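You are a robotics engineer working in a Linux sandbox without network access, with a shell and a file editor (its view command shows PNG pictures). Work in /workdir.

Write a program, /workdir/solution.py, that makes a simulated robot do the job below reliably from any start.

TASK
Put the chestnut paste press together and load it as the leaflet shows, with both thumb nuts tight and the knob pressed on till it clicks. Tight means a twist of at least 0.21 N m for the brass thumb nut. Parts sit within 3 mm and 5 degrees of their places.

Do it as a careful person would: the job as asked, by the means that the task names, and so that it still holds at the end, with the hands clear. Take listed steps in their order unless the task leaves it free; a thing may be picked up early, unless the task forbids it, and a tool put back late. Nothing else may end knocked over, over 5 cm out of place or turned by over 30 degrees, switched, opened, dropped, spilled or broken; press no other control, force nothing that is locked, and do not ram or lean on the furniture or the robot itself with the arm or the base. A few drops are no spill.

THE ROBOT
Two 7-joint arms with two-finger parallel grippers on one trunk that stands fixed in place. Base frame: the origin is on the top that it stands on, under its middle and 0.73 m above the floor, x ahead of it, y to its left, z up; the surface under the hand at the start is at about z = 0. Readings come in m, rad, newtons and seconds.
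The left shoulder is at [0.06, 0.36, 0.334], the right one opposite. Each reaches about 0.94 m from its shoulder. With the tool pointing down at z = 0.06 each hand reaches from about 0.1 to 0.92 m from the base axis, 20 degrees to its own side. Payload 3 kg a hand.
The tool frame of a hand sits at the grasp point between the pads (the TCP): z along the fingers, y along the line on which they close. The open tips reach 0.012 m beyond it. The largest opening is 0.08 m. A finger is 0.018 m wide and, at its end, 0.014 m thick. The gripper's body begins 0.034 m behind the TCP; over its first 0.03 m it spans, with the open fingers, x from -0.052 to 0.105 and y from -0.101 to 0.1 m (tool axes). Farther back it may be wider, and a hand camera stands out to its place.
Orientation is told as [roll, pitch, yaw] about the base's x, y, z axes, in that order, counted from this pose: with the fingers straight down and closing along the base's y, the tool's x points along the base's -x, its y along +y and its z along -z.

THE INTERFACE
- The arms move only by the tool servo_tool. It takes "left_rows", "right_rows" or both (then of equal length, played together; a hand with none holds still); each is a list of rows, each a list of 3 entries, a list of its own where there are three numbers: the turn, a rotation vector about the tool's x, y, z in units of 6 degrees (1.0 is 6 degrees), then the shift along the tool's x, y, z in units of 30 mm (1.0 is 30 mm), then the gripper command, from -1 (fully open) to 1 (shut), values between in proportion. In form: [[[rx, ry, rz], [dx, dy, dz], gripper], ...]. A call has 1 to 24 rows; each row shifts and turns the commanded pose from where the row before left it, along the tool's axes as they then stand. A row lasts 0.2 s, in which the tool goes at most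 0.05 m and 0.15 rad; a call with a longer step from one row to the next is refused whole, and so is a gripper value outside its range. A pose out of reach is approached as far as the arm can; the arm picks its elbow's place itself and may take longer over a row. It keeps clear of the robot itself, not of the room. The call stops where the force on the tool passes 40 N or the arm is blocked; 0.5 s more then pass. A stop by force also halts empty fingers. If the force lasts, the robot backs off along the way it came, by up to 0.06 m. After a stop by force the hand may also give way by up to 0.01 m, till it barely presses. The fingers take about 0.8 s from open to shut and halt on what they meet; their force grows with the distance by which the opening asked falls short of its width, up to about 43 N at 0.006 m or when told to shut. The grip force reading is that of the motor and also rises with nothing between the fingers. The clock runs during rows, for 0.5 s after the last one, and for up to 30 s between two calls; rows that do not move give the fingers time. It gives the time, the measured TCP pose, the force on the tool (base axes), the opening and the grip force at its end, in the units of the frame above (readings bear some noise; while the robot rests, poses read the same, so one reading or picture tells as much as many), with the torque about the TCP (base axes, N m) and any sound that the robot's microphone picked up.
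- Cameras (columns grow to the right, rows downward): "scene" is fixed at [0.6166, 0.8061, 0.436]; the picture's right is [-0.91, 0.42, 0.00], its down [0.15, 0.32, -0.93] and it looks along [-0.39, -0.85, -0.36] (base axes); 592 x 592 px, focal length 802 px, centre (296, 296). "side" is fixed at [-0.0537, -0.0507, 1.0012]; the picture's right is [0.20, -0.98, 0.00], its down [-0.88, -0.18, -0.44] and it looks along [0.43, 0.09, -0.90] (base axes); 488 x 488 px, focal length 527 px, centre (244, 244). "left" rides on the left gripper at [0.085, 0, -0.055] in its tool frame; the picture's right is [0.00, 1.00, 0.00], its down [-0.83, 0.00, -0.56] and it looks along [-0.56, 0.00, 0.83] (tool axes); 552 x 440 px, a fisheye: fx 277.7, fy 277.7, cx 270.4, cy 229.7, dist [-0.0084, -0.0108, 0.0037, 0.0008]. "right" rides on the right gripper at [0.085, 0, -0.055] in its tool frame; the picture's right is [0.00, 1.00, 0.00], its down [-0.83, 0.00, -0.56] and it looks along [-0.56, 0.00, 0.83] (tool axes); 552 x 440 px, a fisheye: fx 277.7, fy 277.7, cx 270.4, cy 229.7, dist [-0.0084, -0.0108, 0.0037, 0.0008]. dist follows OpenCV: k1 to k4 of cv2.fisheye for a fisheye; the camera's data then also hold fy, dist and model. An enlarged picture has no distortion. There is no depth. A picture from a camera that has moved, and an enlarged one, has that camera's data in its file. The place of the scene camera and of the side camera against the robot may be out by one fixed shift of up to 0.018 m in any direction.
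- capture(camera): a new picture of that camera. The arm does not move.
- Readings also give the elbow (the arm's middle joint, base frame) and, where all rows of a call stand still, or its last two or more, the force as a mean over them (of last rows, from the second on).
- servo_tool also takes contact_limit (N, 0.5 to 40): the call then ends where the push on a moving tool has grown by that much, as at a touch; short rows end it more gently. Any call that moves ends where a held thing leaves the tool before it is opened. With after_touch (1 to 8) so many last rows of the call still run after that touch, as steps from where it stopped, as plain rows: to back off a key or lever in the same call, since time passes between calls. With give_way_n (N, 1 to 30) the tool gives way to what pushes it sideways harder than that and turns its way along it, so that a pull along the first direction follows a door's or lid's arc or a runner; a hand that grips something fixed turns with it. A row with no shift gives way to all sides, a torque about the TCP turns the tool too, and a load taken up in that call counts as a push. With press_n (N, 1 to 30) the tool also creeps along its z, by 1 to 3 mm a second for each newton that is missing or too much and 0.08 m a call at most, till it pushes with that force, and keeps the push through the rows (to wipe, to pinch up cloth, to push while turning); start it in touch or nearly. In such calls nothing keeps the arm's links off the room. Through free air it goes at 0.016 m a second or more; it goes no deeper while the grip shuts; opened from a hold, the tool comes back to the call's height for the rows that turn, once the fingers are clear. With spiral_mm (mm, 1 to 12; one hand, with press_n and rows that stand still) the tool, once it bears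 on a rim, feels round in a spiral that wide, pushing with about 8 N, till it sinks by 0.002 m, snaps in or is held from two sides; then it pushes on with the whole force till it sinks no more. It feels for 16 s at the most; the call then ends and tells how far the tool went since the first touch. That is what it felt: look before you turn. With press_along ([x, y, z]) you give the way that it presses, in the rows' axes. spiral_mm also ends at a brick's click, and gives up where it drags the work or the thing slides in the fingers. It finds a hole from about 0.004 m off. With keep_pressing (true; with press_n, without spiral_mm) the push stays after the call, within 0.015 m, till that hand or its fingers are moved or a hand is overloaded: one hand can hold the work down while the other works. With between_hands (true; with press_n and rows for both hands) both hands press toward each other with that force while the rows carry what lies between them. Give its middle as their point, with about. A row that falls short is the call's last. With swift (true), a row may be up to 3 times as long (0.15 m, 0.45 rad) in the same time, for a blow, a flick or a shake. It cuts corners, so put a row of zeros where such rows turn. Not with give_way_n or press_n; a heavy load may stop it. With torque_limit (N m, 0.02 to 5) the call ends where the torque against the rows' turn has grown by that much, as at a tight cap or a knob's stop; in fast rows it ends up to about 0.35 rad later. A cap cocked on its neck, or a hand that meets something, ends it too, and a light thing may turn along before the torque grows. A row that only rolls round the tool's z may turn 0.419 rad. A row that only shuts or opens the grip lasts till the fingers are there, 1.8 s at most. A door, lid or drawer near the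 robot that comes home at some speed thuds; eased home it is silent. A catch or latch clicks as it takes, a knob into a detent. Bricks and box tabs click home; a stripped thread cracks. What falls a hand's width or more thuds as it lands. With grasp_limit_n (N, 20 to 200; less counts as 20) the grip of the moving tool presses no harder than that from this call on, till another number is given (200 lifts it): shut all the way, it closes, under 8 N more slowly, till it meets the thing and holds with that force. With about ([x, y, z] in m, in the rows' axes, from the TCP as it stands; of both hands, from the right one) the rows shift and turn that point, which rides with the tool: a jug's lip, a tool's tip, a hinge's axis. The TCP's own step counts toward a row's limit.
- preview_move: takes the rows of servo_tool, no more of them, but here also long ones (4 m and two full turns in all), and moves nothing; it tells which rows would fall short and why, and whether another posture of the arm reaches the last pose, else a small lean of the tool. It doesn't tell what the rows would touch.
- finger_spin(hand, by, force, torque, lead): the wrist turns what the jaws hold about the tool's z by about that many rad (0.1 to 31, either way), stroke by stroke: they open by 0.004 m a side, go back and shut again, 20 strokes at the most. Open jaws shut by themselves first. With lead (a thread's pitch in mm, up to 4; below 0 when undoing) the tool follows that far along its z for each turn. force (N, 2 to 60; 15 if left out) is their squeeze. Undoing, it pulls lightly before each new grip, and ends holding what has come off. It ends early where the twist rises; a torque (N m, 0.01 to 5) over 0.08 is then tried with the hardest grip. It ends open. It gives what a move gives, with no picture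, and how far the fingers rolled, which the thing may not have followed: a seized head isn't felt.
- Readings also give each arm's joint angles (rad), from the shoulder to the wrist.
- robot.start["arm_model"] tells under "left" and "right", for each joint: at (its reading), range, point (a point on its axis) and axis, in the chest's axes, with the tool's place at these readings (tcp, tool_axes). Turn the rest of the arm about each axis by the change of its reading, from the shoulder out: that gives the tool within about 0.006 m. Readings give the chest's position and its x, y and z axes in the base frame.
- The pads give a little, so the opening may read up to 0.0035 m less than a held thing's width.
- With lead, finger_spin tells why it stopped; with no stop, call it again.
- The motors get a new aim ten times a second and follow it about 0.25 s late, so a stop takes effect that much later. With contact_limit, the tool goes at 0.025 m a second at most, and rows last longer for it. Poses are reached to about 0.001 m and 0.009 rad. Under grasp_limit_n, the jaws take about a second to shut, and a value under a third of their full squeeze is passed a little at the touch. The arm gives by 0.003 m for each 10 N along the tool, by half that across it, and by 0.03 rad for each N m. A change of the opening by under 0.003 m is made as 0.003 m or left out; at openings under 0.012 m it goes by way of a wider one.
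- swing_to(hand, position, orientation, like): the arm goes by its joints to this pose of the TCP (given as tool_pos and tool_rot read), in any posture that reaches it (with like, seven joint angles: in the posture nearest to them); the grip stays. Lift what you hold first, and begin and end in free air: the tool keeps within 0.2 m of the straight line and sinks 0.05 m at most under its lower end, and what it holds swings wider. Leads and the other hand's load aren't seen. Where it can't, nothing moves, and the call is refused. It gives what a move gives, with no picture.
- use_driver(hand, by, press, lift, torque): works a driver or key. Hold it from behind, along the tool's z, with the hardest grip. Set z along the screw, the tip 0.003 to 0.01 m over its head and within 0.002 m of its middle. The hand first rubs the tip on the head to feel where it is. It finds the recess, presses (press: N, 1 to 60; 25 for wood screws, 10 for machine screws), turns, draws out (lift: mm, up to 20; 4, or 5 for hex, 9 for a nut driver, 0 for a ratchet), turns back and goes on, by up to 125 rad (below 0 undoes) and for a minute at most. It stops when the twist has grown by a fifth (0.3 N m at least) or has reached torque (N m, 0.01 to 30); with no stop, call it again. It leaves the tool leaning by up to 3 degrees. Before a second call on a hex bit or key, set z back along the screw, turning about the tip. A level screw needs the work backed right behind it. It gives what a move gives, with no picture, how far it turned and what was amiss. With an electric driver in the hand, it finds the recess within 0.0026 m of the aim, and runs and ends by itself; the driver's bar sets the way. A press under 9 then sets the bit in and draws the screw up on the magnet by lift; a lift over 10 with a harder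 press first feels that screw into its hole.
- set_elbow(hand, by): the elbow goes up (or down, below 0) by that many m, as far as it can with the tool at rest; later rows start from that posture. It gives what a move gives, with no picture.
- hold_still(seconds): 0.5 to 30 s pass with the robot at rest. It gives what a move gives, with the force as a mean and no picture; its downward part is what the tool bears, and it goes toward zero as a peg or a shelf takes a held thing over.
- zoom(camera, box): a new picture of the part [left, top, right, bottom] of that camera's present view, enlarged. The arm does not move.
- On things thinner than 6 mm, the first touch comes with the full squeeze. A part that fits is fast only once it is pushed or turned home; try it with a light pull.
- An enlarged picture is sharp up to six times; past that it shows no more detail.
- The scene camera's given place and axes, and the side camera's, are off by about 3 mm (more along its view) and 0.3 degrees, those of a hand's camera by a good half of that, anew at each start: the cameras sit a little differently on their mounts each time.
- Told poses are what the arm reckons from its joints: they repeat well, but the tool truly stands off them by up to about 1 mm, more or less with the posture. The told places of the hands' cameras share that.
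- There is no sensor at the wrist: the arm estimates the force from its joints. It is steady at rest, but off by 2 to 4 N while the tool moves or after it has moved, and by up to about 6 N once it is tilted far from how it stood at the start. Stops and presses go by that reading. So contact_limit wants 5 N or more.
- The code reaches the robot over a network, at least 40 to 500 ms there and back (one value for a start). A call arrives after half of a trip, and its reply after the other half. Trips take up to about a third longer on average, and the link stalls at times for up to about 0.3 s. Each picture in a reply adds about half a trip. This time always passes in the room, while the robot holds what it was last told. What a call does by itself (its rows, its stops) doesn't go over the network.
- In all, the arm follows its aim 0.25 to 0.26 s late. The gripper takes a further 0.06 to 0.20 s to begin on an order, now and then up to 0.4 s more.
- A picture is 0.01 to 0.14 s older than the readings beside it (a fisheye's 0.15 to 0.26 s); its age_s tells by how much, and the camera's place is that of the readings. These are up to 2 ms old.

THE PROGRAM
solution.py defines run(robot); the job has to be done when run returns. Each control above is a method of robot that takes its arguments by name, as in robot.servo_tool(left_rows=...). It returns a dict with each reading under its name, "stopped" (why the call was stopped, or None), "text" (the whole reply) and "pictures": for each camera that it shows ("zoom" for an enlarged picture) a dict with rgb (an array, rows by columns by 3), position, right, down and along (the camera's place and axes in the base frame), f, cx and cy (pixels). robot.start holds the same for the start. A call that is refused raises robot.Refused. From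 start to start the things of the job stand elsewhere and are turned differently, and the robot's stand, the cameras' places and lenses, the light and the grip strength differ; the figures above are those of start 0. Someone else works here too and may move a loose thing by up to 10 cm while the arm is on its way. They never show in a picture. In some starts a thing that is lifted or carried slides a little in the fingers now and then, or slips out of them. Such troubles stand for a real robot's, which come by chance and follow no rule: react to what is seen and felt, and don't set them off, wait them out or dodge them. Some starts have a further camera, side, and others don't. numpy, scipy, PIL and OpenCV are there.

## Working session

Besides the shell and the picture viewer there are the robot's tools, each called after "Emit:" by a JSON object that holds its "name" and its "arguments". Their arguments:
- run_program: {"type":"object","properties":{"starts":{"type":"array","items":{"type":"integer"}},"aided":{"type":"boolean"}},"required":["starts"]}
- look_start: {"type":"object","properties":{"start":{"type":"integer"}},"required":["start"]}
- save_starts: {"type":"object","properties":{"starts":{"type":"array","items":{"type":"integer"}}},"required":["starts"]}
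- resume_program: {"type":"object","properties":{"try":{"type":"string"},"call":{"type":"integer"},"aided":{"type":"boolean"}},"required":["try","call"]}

Start 0 reads:
t: 0.0
left_tool_pos: [0.4487, 0.2751, 0.3499]
left_tool_rot: [0.0, 0.0, 0.0]
left_contact_force: [0.0, 0.0, 0.0]
left_wrist_torque: [0.0, 0.0, 0.0]
left_opening: 0.08
left_gripper_force: 0.0
left_joint angles: [0.134, -0.476, 0.073, 2.503, 0.037, 1.114, 0.183]
left_elbow: [-0.0118, 0.3641, 0.6529]
right_tool_pos: [0.6483, -0.2237, 0.3284]
right_tool_rot: [-0.002, -0.002, -0.002]
right_contact_force: [0.0, 0.0, 0.0]
right_wrist_torque: [0.0, 0.0, 0.0]
right_opening: 0.08
right_gripper_force: 0.1
right_joint angles: [0.131, 0.171, 0.103, 1.861, -0.021, 1.11, 0.244]
right_elbow: [0.1919, -0.3339, 0.6309]
chest position: [-0.0001, -0.0001, 0.334]
chest axes: [[1.0, 0.0, 0.0], [0.0, 1.0, 0.0], [0.0, 0.0, 1.0]]
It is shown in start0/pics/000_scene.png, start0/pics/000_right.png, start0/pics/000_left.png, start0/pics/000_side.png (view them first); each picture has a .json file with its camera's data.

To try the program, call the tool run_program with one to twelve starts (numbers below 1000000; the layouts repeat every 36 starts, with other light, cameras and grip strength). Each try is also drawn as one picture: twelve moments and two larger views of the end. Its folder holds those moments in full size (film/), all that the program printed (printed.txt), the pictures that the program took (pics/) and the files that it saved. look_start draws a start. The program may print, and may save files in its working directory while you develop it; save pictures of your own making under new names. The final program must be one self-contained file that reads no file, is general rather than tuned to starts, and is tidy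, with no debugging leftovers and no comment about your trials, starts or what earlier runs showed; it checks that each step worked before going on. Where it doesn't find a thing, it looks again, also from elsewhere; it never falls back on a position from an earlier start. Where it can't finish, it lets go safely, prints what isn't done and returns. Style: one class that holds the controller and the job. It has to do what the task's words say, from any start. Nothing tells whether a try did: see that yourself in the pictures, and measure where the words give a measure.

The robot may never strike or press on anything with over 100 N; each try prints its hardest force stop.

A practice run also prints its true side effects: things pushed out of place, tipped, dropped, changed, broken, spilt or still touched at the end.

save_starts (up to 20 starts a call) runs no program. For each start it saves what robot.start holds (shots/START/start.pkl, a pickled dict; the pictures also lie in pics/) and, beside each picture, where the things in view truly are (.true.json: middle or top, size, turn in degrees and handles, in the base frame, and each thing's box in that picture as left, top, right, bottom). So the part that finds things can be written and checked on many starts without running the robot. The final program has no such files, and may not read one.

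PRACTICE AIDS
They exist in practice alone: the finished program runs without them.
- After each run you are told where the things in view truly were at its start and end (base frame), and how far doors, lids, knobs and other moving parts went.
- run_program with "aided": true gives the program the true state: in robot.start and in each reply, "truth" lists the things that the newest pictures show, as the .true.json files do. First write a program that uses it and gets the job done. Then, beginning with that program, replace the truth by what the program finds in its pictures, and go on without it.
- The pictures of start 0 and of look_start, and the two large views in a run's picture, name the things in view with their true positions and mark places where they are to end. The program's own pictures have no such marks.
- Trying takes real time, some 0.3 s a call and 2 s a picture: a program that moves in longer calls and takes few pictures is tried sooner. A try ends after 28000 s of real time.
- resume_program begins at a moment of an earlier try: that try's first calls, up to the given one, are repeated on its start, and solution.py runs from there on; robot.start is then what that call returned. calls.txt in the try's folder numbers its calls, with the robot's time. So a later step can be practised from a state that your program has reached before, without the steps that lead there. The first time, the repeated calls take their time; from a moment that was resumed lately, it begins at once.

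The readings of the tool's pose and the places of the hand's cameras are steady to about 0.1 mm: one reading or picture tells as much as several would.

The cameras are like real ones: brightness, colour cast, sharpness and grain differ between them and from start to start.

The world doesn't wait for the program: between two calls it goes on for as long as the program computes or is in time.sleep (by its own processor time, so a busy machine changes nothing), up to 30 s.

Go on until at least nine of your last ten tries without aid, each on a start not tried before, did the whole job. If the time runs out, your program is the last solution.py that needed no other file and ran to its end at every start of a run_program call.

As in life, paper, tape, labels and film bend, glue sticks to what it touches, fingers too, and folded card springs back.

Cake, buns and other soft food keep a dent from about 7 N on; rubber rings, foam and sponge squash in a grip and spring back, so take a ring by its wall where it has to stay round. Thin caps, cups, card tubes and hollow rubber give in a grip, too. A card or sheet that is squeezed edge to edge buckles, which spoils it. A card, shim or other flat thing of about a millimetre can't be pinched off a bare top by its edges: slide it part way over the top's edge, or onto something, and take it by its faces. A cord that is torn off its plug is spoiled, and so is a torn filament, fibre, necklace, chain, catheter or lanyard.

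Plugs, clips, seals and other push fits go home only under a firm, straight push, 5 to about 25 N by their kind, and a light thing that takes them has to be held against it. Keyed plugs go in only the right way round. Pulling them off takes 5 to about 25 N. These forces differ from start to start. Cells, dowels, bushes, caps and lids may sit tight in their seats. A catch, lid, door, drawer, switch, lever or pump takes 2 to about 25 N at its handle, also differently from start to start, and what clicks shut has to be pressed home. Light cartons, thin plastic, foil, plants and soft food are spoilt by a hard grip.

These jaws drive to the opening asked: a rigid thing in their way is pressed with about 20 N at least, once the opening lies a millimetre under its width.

```bash
cd /workdir; ls -laR . | head -50; cat start0/pics/*.json; nproc; free -g
```

```text
.:
total 16
drwxr-xr-x  4 agent agent 4096 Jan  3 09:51 .
drwxr-xr-x 22 root  root  4096 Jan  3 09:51 ..
drwxr-xr-x  2 agent agent 4096 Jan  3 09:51 pics
drwxr-xr-x  3 agent agent 4096 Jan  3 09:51 start0

./pics:
total 8
drwxr-xr-x 2 agent agent 4096 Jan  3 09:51 .
drwxr-xr-x 4 agent agent 4096 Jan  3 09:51 ..

./start0:
total 12
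drwxr-xr-x 3 agent agent 4096 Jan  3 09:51 .
drwxr-xr-x 4 agent agent 4096 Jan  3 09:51 ..
drwxr-xr-x 2 agent agent 4096 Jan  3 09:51 pics

./start0/pics:
total 1496
drwxr-xr-x 2 agent agent   4096 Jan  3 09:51 .
drwxr-xr-x 3 agent agent   4096 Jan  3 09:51 ..
-rw-r--r-- 1 agent agent    273 Jan  1  1970 000_left.json
-rw-r--r-- 1 agent agent 342964 Jan  1  1970 000_left.png
-rw-r--r-- 1 agent agent    274 Jan  1  1970 000_right.json
-rw-r--r-- 1 agent agent 293162 Jan  1  1970 000_right.png
-rw-r--r-- 1 agent agent    196 Jan  1  1970 000_scene.json
-rw-r--r-- 1 agent agent 505195 Jan  1  1970 000_scene.png
-rw-r--r-- 1 agent agent    200 Jan  1  1970 000_side.json
-rw-r--r-- 1 agent agent 359196 Jan  1  1970 000_side.png
{"position": [0.3631, 0.2745, 0.4054], "right": [0.0008, 1.0, 0.0001], "down": [0.8274, -0.0007, 0.5616], "along": [0.5616, -0.0004, -0.8274], "f": 277.7, "cx": 270.4, "cy": 229.7, "fy": 277.7, "dist": [-0.0084, -0.0108, 0.0037, 0.0008], "model": "fisheye", "age_s": 0.189}{"position": [0.5636, -0.2245, 0.3834], "right": [0.0023, 1.0, -0.001], "down": [0.8262, -0.0012, 0.5635], "along": [0.5635, -0.0021, -0.8262], "f": 277.7, "cx": 270.4, "cy": 229.7, "fy": 277.7, "dist": [-0.0084, -0.0108, 0.0037, 0.0008], "model": "fisheye", "age_s": 0.222}{"position": [0.6166, 0.8061, 0.436], "right": [-0.9065, 0.4222, 0.0], "down": [0.1505, 0.3231, -0.9343], "along": [-0.3945, -0.847, -0.3564], "f": 801.9, "cx": 296.0, "cy": 296.0, "age_s": 0.106}{"position": [-0.0537, -0.0507, 1.0012], "right": [0.2015, -0.9795, 0.0], "down": [-0.8805, -0.1811, -0.4382], "along": [0.4292, 0.0883, -0.8989], "f": 527.1, "cx": 244.0, "cy": 244.0, "age_s": 0.099}2
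               total        used        free      shared  buff/cache   available
Mem:               3           0           3           0           0           3
Swap:              0           0           0
```

View /workdir/start0/pics/000_scene.png

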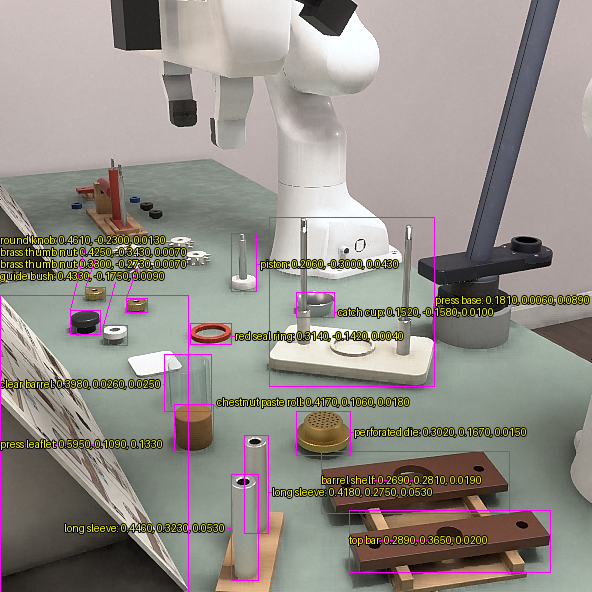

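View /workdir/start0/pics/000_right.png

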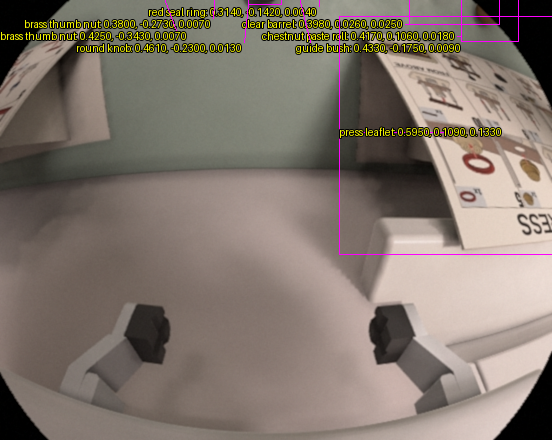

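View /workdir/start0/pics/000_left.png

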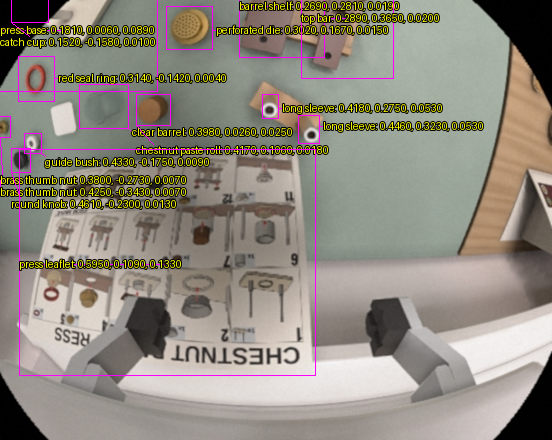

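View /workdir/start0/pics/000_side.png

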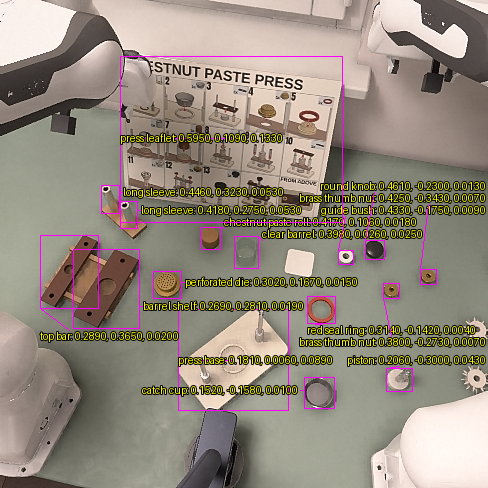

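Emit:
{"name": "save_starts", "arguments": {"starts": [0,1,2,3,4,5,6,7,8,9,10,11,12,13,14,15,16,17,18,19]}}

```text
shots/0: start.pkl, pics/000_scene.true.json, pics/000_right.true.json, pics/000_left.true.json, pics/000_side.true.json
shots/1: start.pkl, pics/000_scene.true.json, pics/000_right.true.json, pics/000_left.true.json, pics/000_side.true.json
shots/2: start.pkl, pics/000_scene.true.json, pics/000_right.true.json, pics/000_left.true.json, pics/000_side.true.json
shots/3: start.pkl, pics/000_scene.true.json, pics/000_right.true.json, pics/000_left.true.json, pics/000_side.true.json
shots/4: start.pkl, pics/000_scene.true.json, pics/000_right.true.json, pics/000_left.true.json, pics/000_side.true.json
shots/5: start.pkl, pics/000_scene.true.json, pics/000_right.true.json, pics/000_left.true.json, pics/000_side.true.json
shots/6: start.pkl, pics/000_scene.true.json, pics/000_right.true.json, pics/000_left.true.json, pics/000_side.true.json
shots/7: start.pkl, pics/000_scene.true.json, pics/000_right.true.json, pics/000_left.true.json, pics/000_side.true.json
shots/8: start.pkl, pics/000_scene.true.json, pics/000_right.true.json, pics/000_left.true.json, pics/000_side.true.json
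shots/9: start.pkl, pics/000_scene.true.json, pics/000_right.true.json, pics/000_left.true.json, pics/000_side.true.json
shots/10: start.pkl, pics/000_scene.true.json, pics/000_right.true.json, pics/000_left.true.json, pics/000_side.true.json
shots/11: start.pkl, pics/000_scene.true.json, pics/000_right.true.json, pics/000_left.true.json, pics/000_side.true.json
shots/12: start.pkl, pics/000_scene.true.json, pics/000_right.true.json, pics/000_left.true.json, pics/000_side.true.json
shots/13: start.pkl, pics/000_scene.true.json, pics/000_right.true.json, pics/000_left.true.json, pics/000_side.true.json
shots/14: start.pkl, pics/000_scene.true.json, pics/000_right.true.json, pics/000_left.true.json, pics/000_side.true.json
shots/15: start.pkl, pics/000_scene.true.json, pics/000_right.true.json, pics/000_left.true.json, pics/000_side.true.json
shots/16: start.pkl, pics/000_scene.true.json, pics/000_right.true.json, pics/000_left.true.json, pics/000_side.true.json
shots/17: start.pkl, pics/000_scene.true.json, pics/000_right.true.json, pics/000_left.true.json, pics/000_side.true.json
shots/18: start.pkl, pics/000_scene.true.json, pics/000_right.true.json, pics/000_left.true.json, pics/000_side.true.json
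shots/19: start.pkl, pics/000_scene.true.json, pics/000_right.true.json, pics/000_left.true.json, pics/000_side.true.json
```

```bash
cd /workdir; cat > solution.py <<'EOF'
import numpy as np
from PIL import Image
def run(robot):
    print(robot.start.keys())
    print(robot.start['text'])
    print(robot.start.get('truth'))
    for i,b in enumerate([[110,50,350,230],[115,75,235,165],[215,80,345,170],[115,140,235,230],[215,140,345,230]]):
        r=robot.zoom(camera='side',box=b)
        p=r['pictures']['zoom']
        print(p['rgb'].shape,{k:v for k,v in p.items() if k!='rgb'})
        print(r['text'])
EOF
```

```text
(no output)
```

Emit:
{"name": "run_program", "arguments": {"starts": [0], "aided": true}}

```text
start 0: the program ran to its end; ended at 3 s after 5 calls; force stops 0; side effects: none; picture: runs/002_start0/film.png
truly, at the start (base frame, m): press base middle [0.181, 0.006, 0.089], turned 140.0 degrees; catch cup middle [0.152, -0.158, 0.01], turned -56.0 degrees; barrel shelf middle [0.269, 0.281, 0.019], turned -13.0 degrees; perforated die middle [0.302, 0.167, 0.015], turned 177.0 degrees; red seal ring middle [0.314, -0.142, 0.004], turned -94.0 degrees; clear barrel middle [0.398, 0.026, 0.025], turned 164.0 degrees; chestnut paste roll middle [0.417, 0.106, 0.018], turned 11.0 degrees; piston middle [0.206, -0.3, 0.043], turned 98.0 degrees; long sleeve middle [0.446, 0.323, 0.053], turned -121.0 degrees; long sleeve middle [0.418, 0.275, 0.053], turned -121.0 degrees; top bar middle [0.289, 0.365, 0.02], turned -13.0 degrees; guide bush middle [0.433, -0.175, 0.009], turned 98.0 degrees; brass thumb nut middle [0.38, -0.273, 0.007], turned 87.0 degrees; brass thumb nut middle [0.425, -0.343, 0.007], turned -160.0 degrees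; round knob middle [0.461, -0.23, 0.013], turned -99.0 degrees; press leaflet middle [0.595, 0.109, 0.133], turned -88.0 degrees
truly, at the end (base frame, m): press base middle [0.181, 0.006, 0.089], turned 140.0 degrees; catch cup middle [0.152, -0.158, 0.01], turned -56.0 degrees; barrel shelf middle [0.269, 0.281, 0.019], turned -13.0 degrees; perforated die middle [0.302, 0.167, 0.015], turned 177.0 degrees; red seal ring middle [0.314, -0.142, 0.004], turned -94.0 degrees; clear barrel middle [0.398, 0.026, 0.025], turned 164.0 degrees; chestnut paste roll middle [0.417, 0.106, 0.018], turned 11.0 degrees; piston middle [0.206, -0.3, 0.043], turned 98.0 degrees; long sleeve middle [0.446, 0.323, 0.053], turned -121.0 degrees; long sleeve middle [0.418, 0.275, 0.053], turned -121.0 degrees; top bar middle [0.289, 0.365, 0.02], turned -13.0 degrees; guide bush middle [0.433, -0.175, 0.009], turned 98.0 degrees; brass thumb nut middle [0.38, -0.273, 0.007], turned 87.0 degrees; brass thumb nut middle [0.425, -0.343, 0.007], turned -160.0 degrees; round knob middle [0.461, -0.23, 0.013], turned -99.0 degrees; press leaflet middle [0.595, 0.109, 0.133], turned -88.0 degrees
, 0.094]}, {'name': 'long sleeve', 'centre': [0.418, 0.275, 0.053], 'size': [0.018, 0.018, 0.082], 'yaw': -121.0, 'tilt': 0, 'foot_top_z': [0.012, 0.094]}, {'name': 'top bar', 'centre': [0.289, 0.365, 0.02], 'size': [0.156, 0.034, 0.01], 'yaw': -13.0, 'tilt': 0, 'foot_top_z': [0.015, 0.025]}, {'name': 'guide bush', 'centre': [0.433, -0.175, 0.009], 'size': [0.03, 0.03, 0.018], 'yaw': 98.0, 'tilt': 0, 'foot_top_z': [0.0, 0.018]}, {'name': 'brass thumb nut', 'centre': [0.38, -0.273, 0.007], 'size': [0.028, 0.028, 0.014], 'yaw': 87.0, 'tilt': 0, 'foot_top_z': [0.0, 0.014]}, {'name': 'brass thumb nut',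 'centre': [0.425, -0.343, 0.007], 'size': [0.028, 0.028, 0.014], 'yaw': -160.0, 'tilt': 0, 'foot_top_z': [0.0, 0.014]}, {'name': 'round knob', 'centre': [0.461, -0.23, 0.013], 'size': [0.038, 0.038, 0.025], 'yaw': -99.0, 'tilt': 0, 'foot_top_z': [0.0, 0.025]}, {'name': 'press leaflet', 'centre': [0.595, 0.109, 0.133], 'size': [0.42, 0.193, 0.265], 'yaw': -88.0, 'tilt': 0, 'foot_top_z': [0.0, 0.265]}]
(488, 488, 3) {'position': array([-0.0537, -0.0507,  1.0012]), 'right': array([ 0.2015, -0.9795,  0.    ]), 'down': array([-0.8805, -0.1811, -0.4382]), 'along': array([ 0.4292,  0.0883, -0.8989]), 'f': 1071.8, 'cx': 272.5, 'cy': 455.5, 'age_s': 0.111}
2.03 times; it has an f, cx and cy of its own
(488, 488, 3) {'position': array([-0.0537, -0.0507,  1.0012]), 'right': array([ 0.2015, -0.9795,  0.    ]), 'down': array([-0.8805, -0.1811, -0.4382]), 'along': array([ 0.4292,  0.0883, -0.8989]), 'f': 2143.5, 'cx': 524.6, 'cy': 748.3, 'age_s': 0.122}
4.07 times; it has an f, cx and cy of its own
(488, 488, 3) {'position': array([-0.0537, -0.0507,  1.0012]), 'right': array([ 0.2015, -0.9795,  0.    ]), 'down': array([-0.8805, -0.1811, -0.4382]), 'along': array([ 0.4292,  0.0883, -0.8989]), 'f': 1978.7, 'cx': 108.9, 'cy': 690.7, 'age_s': 0.106}
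3.75 times; it has an f, cx and cy of its own
(488, 488, 3) {'position': array([-0.0537, -0.0507,  1.0012]), 'right': array([ 0.2015, -0.9795,  0.    ]), 'down': array([-0.8805, -0.1811, -0.4382]), 'along': array([ 0.4292,  0.0883, -0.8989]), 'f': 2143.5, 'cx': 524.6, 'cy': 483.9, 'age_s': 0.114}
4.07 times; it has an f, cx and cy of its own
(488, 488, 3) {'position': array([-0.0537, -0.0507,  1.0012]), 'right': array([ 0.2015, -0.9795,  0.    ]), 'down': array([-0.8805, -0.1811, -0.4382]), 'along': array([ 0.4292,  0.0883, -0.8989]), 'f': 1978.7, 'cx': 108.9, 'cy': 465.5, 'age_s': 0.111}
3.75 times; it has an f, cx and cy of its own
```

```bash
cd /workdir; ls -R runs/002_start0; cat runs/002_start0/printed.txt | head -60; cat shots/0/pics/000_side.true.json; python3 -c "
import pickle
d=pickle.load(open('shots/0/start.pkl','rb'))
for k,v in d.items():
    if k!='pictures': print(k,v)
"; python3 -V; pip list 2>/dev/null
```

```text
runs/002_start0:
calls.txt
film
film.png
pics
printed.txt
solution.py

runs/002_start0/film:
00_0s.png
01_0s.png
02_0s.png
03_0s.png
04_0s.png
05_0s.png
06_3s.png
07_3s.png
08_3s.png
09_3s.png
10_3s.png
11_3s.png

runs/002_start0/pics:
000_left.json
000_left.png
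000_right.json
000_right.png
000_scene.json
000_scene.png
000_side.json
000_side.png
001_zoom.json
001_zoom.png
002_zoom.json
002_zoom.png
003_zoom.json
003_zoom.png
004_zoom.json
004_zoom.png
005_zoom.json
005_zoom.png
dict_keys(['stopped', 'text', 't', 'left_tool_pos', 'left_tool_rot', 'left_contact_force', 'left_wrist_torque', 'left_opening', 'left_gripper_force', 'left_joint angles', 'left_elbow', 'right_tool_pos', 'right_tool_rot', 'right_contact_force', 'right_wrist_torque', 'right_opening', 'right_gripper_force', 'right_joint angles', 'right_elbow', 'chest position', 'chest axes', 'truth', 'pictures', 'arm_model'])
t: 0.0
left_tool_pos: [0.4487, 0.2751, 0.3499]
left_tool_rot: [0.0, 0.0, 0.0]
left_contact_force: [0.0, 0.0, 0.0]
left_wrist_torque: [0.0, 0.0, 0.0]
left_opening: 0.08
left_gripper_force: 0.0
left_joint angles: [0.134, -0.476, 0.073, 2.503, 0.037, 1.114, 0.183]
left_elbow: [-0.0118, 0.3641, 0.6529]
right_tool_pos: [0.6483, -0.2237, 0.3284]
right_tool_rot: [-0.002, -0.002, -0.002]
right_contact_force: [0.0, 0.0, 0.0]
right_wrist_torque: [0.0, 0.0, 0.0]
right_opening: 0.08
right_gripper_force: 0.1
right_joint angles: [0.131, 0.171, 0.103, 1.861, -0.021, 1.11, 0.244]
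right_elbow: [0.1919, -0.3339, 0.6309]
chest position: [-0.0001, -0.0001, 0.334]
chest axes: [[1.0, 0.0, 0.0], [0.0, 1.0, 0.0], [0.0, 0.0, 1.0]]
[{'name': 'press base', 'centre': [0.181, 0.006, 0.089], 'size': [0.19, 0.11, 0.178], 'yaw': 140.0, 'tilt': 0, 'foot_top_z': [0.0, 0.178]}, {'name': 'catch cup', 'centre': [0.152, -0.158, 0.01], 'size': [0.054, 0.053, 0.021], 'yaw': -56.0, 'tilt': 0, 'foot_top_z': [0.0, 0.021]}, {'name': 'barrel shelf', 'centre': [0.269, 0.281, 0.019], 'size': [0.156, 0.056, 0.008], 'yaw': -13.0, 'tilt': 0, 'foot_top_z': [0.015, 0.023]}, {'name': 'perforated die', 'centre': [0.302, 0.167, 0.015], 'size': [0.054, 0.054, 0.03], 'yaw': 177.0, 'tilt': 0, 'foot_top_z': [0.0, 0.03]}, {'name': 'red seal ring', 'centre': [0.314, -0.142, 0.004], 'size': [0.054, 0.054, 0.007], 'yaw': -94.0, 'tilt': 0, 'foot_top_z': [0.0, 0.007]}, {'name': 'clear barrel', 'centre': [0.398, 0.026, 0.025], 'size': [0.049, 0.049, 0.05], 'yaw': 164.0, 'tilt': 0, 'foot_top_z': [0.0, 0.05]}, {'name': 'chestnut paste roll', 'centre': [0.417, 0.106, 0.018], 'size': [0.037, 0.037, 0.035], 'yaw': 11.0, 'tilt': 0, 'foot_top_z': [0.0, 0.035]}, {'name': 'piston', 'centre': [0.206, -0.3, 0.043], 'size': [0.039, 0.039, 0.085], 'yaw': 98.0, 'tilt': 0, 'foot_top_z': [0.0, 0.085]}, {'name': 'long sleeve', 'centre': [0.446, 0.323, 0.053], 'size': [0.018, 0.018, 0.082], 'yaw': -121.0, 'tilt': 0, 'foot_top_z': [0.012, 0.094]}, {'name': 'long sleeve', 'centre': [0.418, 0.275, 0.053], 'size': [0.018, 0.018, 0.082], 'yaw': -121.0, 'tilt': 0, 'foot_top_z': [0.012, 0.094]}, {'name': 'top bar', 'centre': [0.289, 0.365, 0.02], 'size': [0.156, 0.034, 0.01], 'yaw': -13.0, 'tilt': 0, 'foot_top_z': [0.015, 0.025]}, {'name': 'guide bush', 'centre': [0.433, -0.175, 0.009], 'size': [0.03, 0.03, 0.018], 'yaw':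 98.0, 'tilt': 0, 'foot_top_z': [0.0, 0.018]}, {'name': 'brass thumb nut', 'centre': [0.38, -0.273, 0.007], 'size': [0.028, 0.028, 0.014], 'yaw': 87.0, 'tilt': 0, 'foot_top_z': [0.0, 0.014]}, {'name': 'brass thumb nut', 'centre': [0.425, -0.343, 0.007], 'size': [0.028, 0.028, 0.014], 'yaw': -160.0, 'tilt': 0, 'foot_top_z': [0.0, 0.014]}, {'name': 'round knob', 'centre': [0.461, -0.23, 0.013], 'size': [0.038, 0.038, 0.025], 'yaw': -99.0, 'tilt': 0, 'foot_top_z': [0.0, 0.025]}, {'name': 'press leaflet', 'centre': [0.595, 0.109, 0.133], 'size': [0.42, 0.193, 0.265], 'yaw': -88.0, 'tilt': 0, 'foot_top_z': [0.0, 0.265]}]
(488, 488, 3) {'position': array([-0.0537, -0.0507,  1.0012]), 'right': array([ 0.2015, -0.9795,  0.    ]), 'down': array([-0.8805, -0.1811, -0.4382]), 'along': array([ 0.4292,  0.0883, -0.8989]), 'f': 1071.8, 'cx': 272.5, 'cy': 455.5, 'age_s': 0.111}
2.03 times; it has an f, cx and cy of its own
(488, 488, 3) {'position': array([-0.0537, -0.0507,  1.0012]), 'right': array([ 0.2015, -0.9795,  0.    ]), 'down': array([-0.8805, -0.1811, -0.4382]), 'along': array([ 0.4292,  0.0883, -0.8989]), 'f': 2143.5, 'cx': 524.6, 'cy': 748.3, 'age_s': 0.122}
4.07 times; it has an f, cx and cy of its own
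(488, 488, 3) {'position': array([-0.0537, -0.0507,  1.0012]), 'right': array([ 0.2015, -0.9795,  0.    ]), 'down': array([-0.8805, -0.1811, -0.4382]), 'along': array([ 0.4292,  0.0883, -0.8989]), 'f': 1978.7, 'cx': 108.9, 'cy': 690.7, 'age_s': 0.106}
3.75 times; it has an f, cx and cy of its own
(488, 488, 3) {'position': array([-0.0537, -0.0507,  1.0012]), 'right': array([ 0.2015, -0.9795,  0.    ]), 'down': array([-0.8805, -0.1811, -0.4382]), 'along': array([ 0.4292,  0.0883, -0.8989]), 'f': 2143.5, 'cx': 524.6, 'cy': 483.9, 'age_s': 0.114}
4.07 times; it has an f, cx and cy of its own
(488, 488, 3) {'position': array([-0.0537, -0.0507,  1.0012]), 'right': array([ 0.2015, -0.9795,  0.    ]), 'down': array([-0.8805, -0.1811, -0.4382]), 'along': array([ 0.4292,  0.0883, -0.8989]), 'f': 1978.7, 'cx': 108.9, 'cy': 465.5, 'age_s': 0.111}
3.75 times; it has an f, cx and cy of its own
{"time_s": 0.0, "things": [{"name": "press base", "centre": [0.181, 0.006, 0.089], "size": [0.19, 0.11, 0.178], "yaw": 140.0, "tilt": 0, "foot_top_z": [0.0, 0.178], "box": [178, 309, 288, 410]}, {"name": "catch cup", "centre": [0.152, -0.158, 0.01], "size": [0.054, 0.053, 0.021], "yaw": -56.0, "tilt": 0, "foot_top_z": [0.0, 0.021], "box": [304, 377, 334, 408]}, {"name": "barrel shelf", "centre": [0.269, 0.281, 0.019], "size": [0.156, 0.056, 0.008], "yaw": -13.0, "tilt": 0, "foot_top_z": [0.015, 0.023], "box": [73, 249, 139, 328]}, {"name": "perforated die", "centre": [0.302, 0.167, 0.015], "size": [0.054, 0.054, 0.03], "yaw": 177.0, "tilt": 0, "foot_top_z": [0.0, 0.03], "box": [153, 271, 181, 298]}, {"name": "red seal ring", "centre": [0.314, -0.142, 0.004], "size": [0.054, 0.054, 0.007], "yaw": -94.0, "tilt": 0, "foot_top_z": [0.0, 0.007], "box": [307, 296, 335, 323]}, {"name": "clear barrel",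 "centre": [0.398, 0.026, 0.025], "size": [0.049, 0.049, 0.05], "yaw": 164.0, "tilt": 0, "foot_top_z": [0.0, 0.05], "box": [234, 236, 258, 268]}, {"name": "chestnut paste roll", "centre": [0.417, 0.106, 0.018], "size": [0.037, 0.037, 0.035], "yaw": 11.0, "tilt": 0, "foot_top_z": [0.0, 0.035], "box": [201, 227, 220, 249]}, {"name": "piston", "centre": [0.206, -0.3, 0.043], "size": [0.039, 0.039, 0.085], "yaw": 98.0, "tilt": 0, "foot_top_z": [0.0, 0.085], "box": [386, 368, 412, 391]}, {"name": "long sleeve", "centre": [0.446, 0.323, 0.053], "size": [0.018, 0.018, 0.082], "yaw": -121.0, "tilt": 0, "foot_top_z": [0.012, 0.094], "box": [101, 185, 119, 213]}, {"name": "long sleeve", "centre": [0.418, 0.275, 0.053], "size": [0.018, 0.018, 0.082], "yaw": -121.0, "tilt": 0, "foot_top_z": [0.012, 0.094], "box": [120, 201, 137, 228]}, {"name": "top bar", "centre": [0.289, 0.365, 0.02], "size": [0.156, 0.034, 0.01], "yaw": -13.0, "tilt": 0, "foot_top_z": [0.015, 0.025], "box": [40, 235, 98, 308]}, {"name": "guide bush", "centre": [0.433, -0.175, 0.009], "size": [0.03, 0.03, 0.018], "yaw": 98.0, "tilt": 0, "foot_top_z": [0.0, 0.018], "box": [338, 250, 353, 264]}, {"name": "brass thumb nut", "centre": [0.38, -0.273, 0.007], "size": [0.028, 0.028, 0.014], "yaw": 87.0, "tilt": 0, "foot_top_z": [0.0, 0.014], "box": [383, 283, 399, 298]}, {"name": "brass thumb nut", "centre": [0.425, -0.343, 0.007], "size": [0.028, 0.028, 0.014], "yaw": -160.0, "tilt": 0, "foot_top_z": [0.0, 0.014], "box": [420, 269, 436, 284]}, {"name": "round knob", "centre": [0.461, -0.23, 0.013], "size": [0.038, 0.038, 0.025], "yaw": -99.0, "tilt": 0, "foot_top_z": [0.0, 0.025], "box": [365, 240, 384, 259]}, {"name": "press leaflet", "centre": [0.595, 0.109, 0.133], "size": [0.42, 0.193, 0.265], "yaw": -88.0, "tilt":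 0, "foot_top_z": [0.0, 0.265], "box": [120, 56, 342, 222]}]}stopped None
text t: 0.0
left_tool_pos: [0.4487, 0.2751, 0.3499]
left_tool_rot: [0.0, 0.0, 0.0]
left_contact_force: [0.0, 0.0, 0.0]
left_wrist_torque: [0.0, 0.0, 0.0]
left_opening: 0.08
left_gripper_force: 0.0
left_joint angles: [0.134, -0.476, 0.073, 2.503, 0.037, 1.114, 0.183]
left_elbow: [-0.0118, 0.3641, 0.6529]
right_tool_pos: [0.6483, -0.2237, 0.3284]
right_tool_rot: [-0.002, -0.002, -0.002]
right_contact_force: [0.0, 0.0, 0.0]
right_wrist_torque: [0.0, 0.0, 0.0]
right_opening: 0.08
right_gripper_force: 0.1
right_joint angles: [0.131, 0.171, 0.103, 1.861, -0.021, 1.11, 0.244]
right_elbow: [0.1919, -0.3339, 0.6309]
chest position: [-0.0001, -0.0001, 0.334]
chest axes: [[1.0, 0.0, 0.0], [0.0, 1.0, 0.0], [0.0, 0.0, 1.0]]
t 0.0
left_tool_pos [0.4487, 0.2751, 0.3499]
left_tool_rot [0.0, 0.0, 0.0]
left_contact_force [0.0, 0.0, 0.0]
left_wrist_torque [0.0, 0.0, 0.0]
left_opening 0.08
left_gripper_force 0.0
left_joint angles [0.134, -0.476, 0.073, 2.503, 0.037, 1.114, 0.183]
left_elbow [-0.0118, 0.3641, 0.6529]
right_tool_pos [0.6483, -0.2237, 0.3284]
right_tool_rot [-0.002, -0.002, -0.002]
right_contact_force [0.0, 0.0, 0.0]
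right_wrist_torque [0.0, 0.0, 0.0]
right_opening 0.08
right_gripper_force 0.1
right_joint angles [0.131, 0.171, 0.103, 1.861, -0.021, 1.11, 0.244]
right_elbow [0.1919, -0.3339, 0.6309]
chest position [-0.0001, -0.0001, 0.334]
chest axes [[1.0, 0.0, 0.0], [0.0, 1.0, 0.0], [0.0, 0.0, 1.0]]
arm_model {'left': {'at': [0.13456, -0.47578, 0.0733, 2.5028, 0.03735, 1.11422, 0.18326], 'range': [[-2.86234, 2.86234], [-1.72788, 1.72788], [-2.86234, 2.86234], [0.10472, 3.03687], [-2.86234, 2.86234], [-0.57596, 3.12414], [-3.64774, 2.07694]], 'point': [[0.06, 0.36, 0.0], [0.06, 0.36, 0.0], [-0.0834, 0.3794, 0.2809], [-0.0117, 0.3636, 0.3186], [0.3623, 0.2912, 0.2231], [0.3623, 0.2912, 0.2231], [0.4487, 0.2752, 0.1161]], 'axis': [[0.0, 0.0, -1.0], [0.1342, 0.991, 0.0], [0.4539, -0.0614, -0.889], [0.1983, 0.9796, 0.0335], [-0.8823, 0.1635, 0.4414], [0.1822, 0.9833, 0.0], [0.0006, -0.0002, 1.0]], 'slides': [False, False, False, False, False, False, False], 'tcp': [0.4487, 0.2752, 0.0161], 'tool_axes': [[-1.0, 0.0, 0.0006], [0.0, 1.0, 0.0002], [-0.0006, 0.0002, -1.0]]}, 'right': {'at': [0.13142, 0.17087, 0.10245, 1.85982, -0.02112, 1.11055, 0.24347], 'range': [[-2.86234, 2.86234], [-1.72788, 1.72788], [-2.86234, 2.86234], [0.10472, 3.03687], [-2.86234, 2.86234], [-0.57596, 3.12414], [-3.64774, 2.07694]], 'point': [[0.06, -0.36, 0.0], [0.06, -0.36, 0.0], [0.1133, -0.353, 0.3114], [0.1924, -0.334, 0.2975], [0.5625, -0.2447, 0.2013], [0.5625, -0.2447, 0.2013], [0.6482, -0.2238, 0.0944]], 'axis': [[0.0, 0.0, 1.0], [-0.131, 0.9914, 0.0], [0.1686, 0.0223, 0.9854], [-0.2302, 0.973, 0.0174], [0.8706, 0.2139, -0.443], [-0.2393, 0.9709, -0.0015], [0.0017, -0.0011, -1.0]], 'slides': [False, False, False, False, False, False, False], 'tcp': [0.6483, -0.2239, -0.0056], 'tool_axes': [[-1.0, 0.0019, -0.0017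], [0.0019, 1.0, -0.0011], [0.0017, -0.0011, -1.0]]}}
Python 3.13.15
```

```bash
cd /workdir; python3 -c "
from PIL import Image
ims=[Image.open(f'runs/002_start0/pics/00{i}_zoom.png').resize((800,800),Image.LANCZOS) for i in (2,3,4,5)]
W=Image.new('RGB',(1600,1600))
for i,m in enumerate(ims): W.paste(m,((i%2)*800,(i//2)*800))
W.save('pics/a.png')
"; python3 -c "
import numpy,scipy,cv2,PIL;print(numpy.__version__,scipy.__version__,cv2.__version__,PIL.__version__)"; python3 -c "import matplotlib"; python3 -c "import torch"; python3 -c "import sklearn"; which gcc g++ cc
```

```text
2.3.5 1.16.1 4.12.0 12.3.0Traceback (most recent call last):
  File "<string>", line 1, in <module>
    import matplotlib
ModuleNotFoundError: No module named 'matplotlib'
Traceback (most recent call last):
  File "<string>", line 1, in <module>
    import torch
ModuleNotFoundError: No module named 'torch'
Traceback (most recent call last):
  File "<string>", line 1, in <module>
    import sklearn
ModuleNotFoundError: No module named 'sklearn'
which: no gcc in (/usr/local/sbin:/usr/local/bin:/usr/sbin:/usr/bin:/sbin:/bin)
which: no g++ in (/usr/local/sbin:/usr/local/bin:/usr/sbin:/usr/bin:/sbin:/bin)
which: no cc in (/usr/local/sbin:/usr/local/bin:/usr/sbin:/usr/bin:/sbin:/bin)
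```

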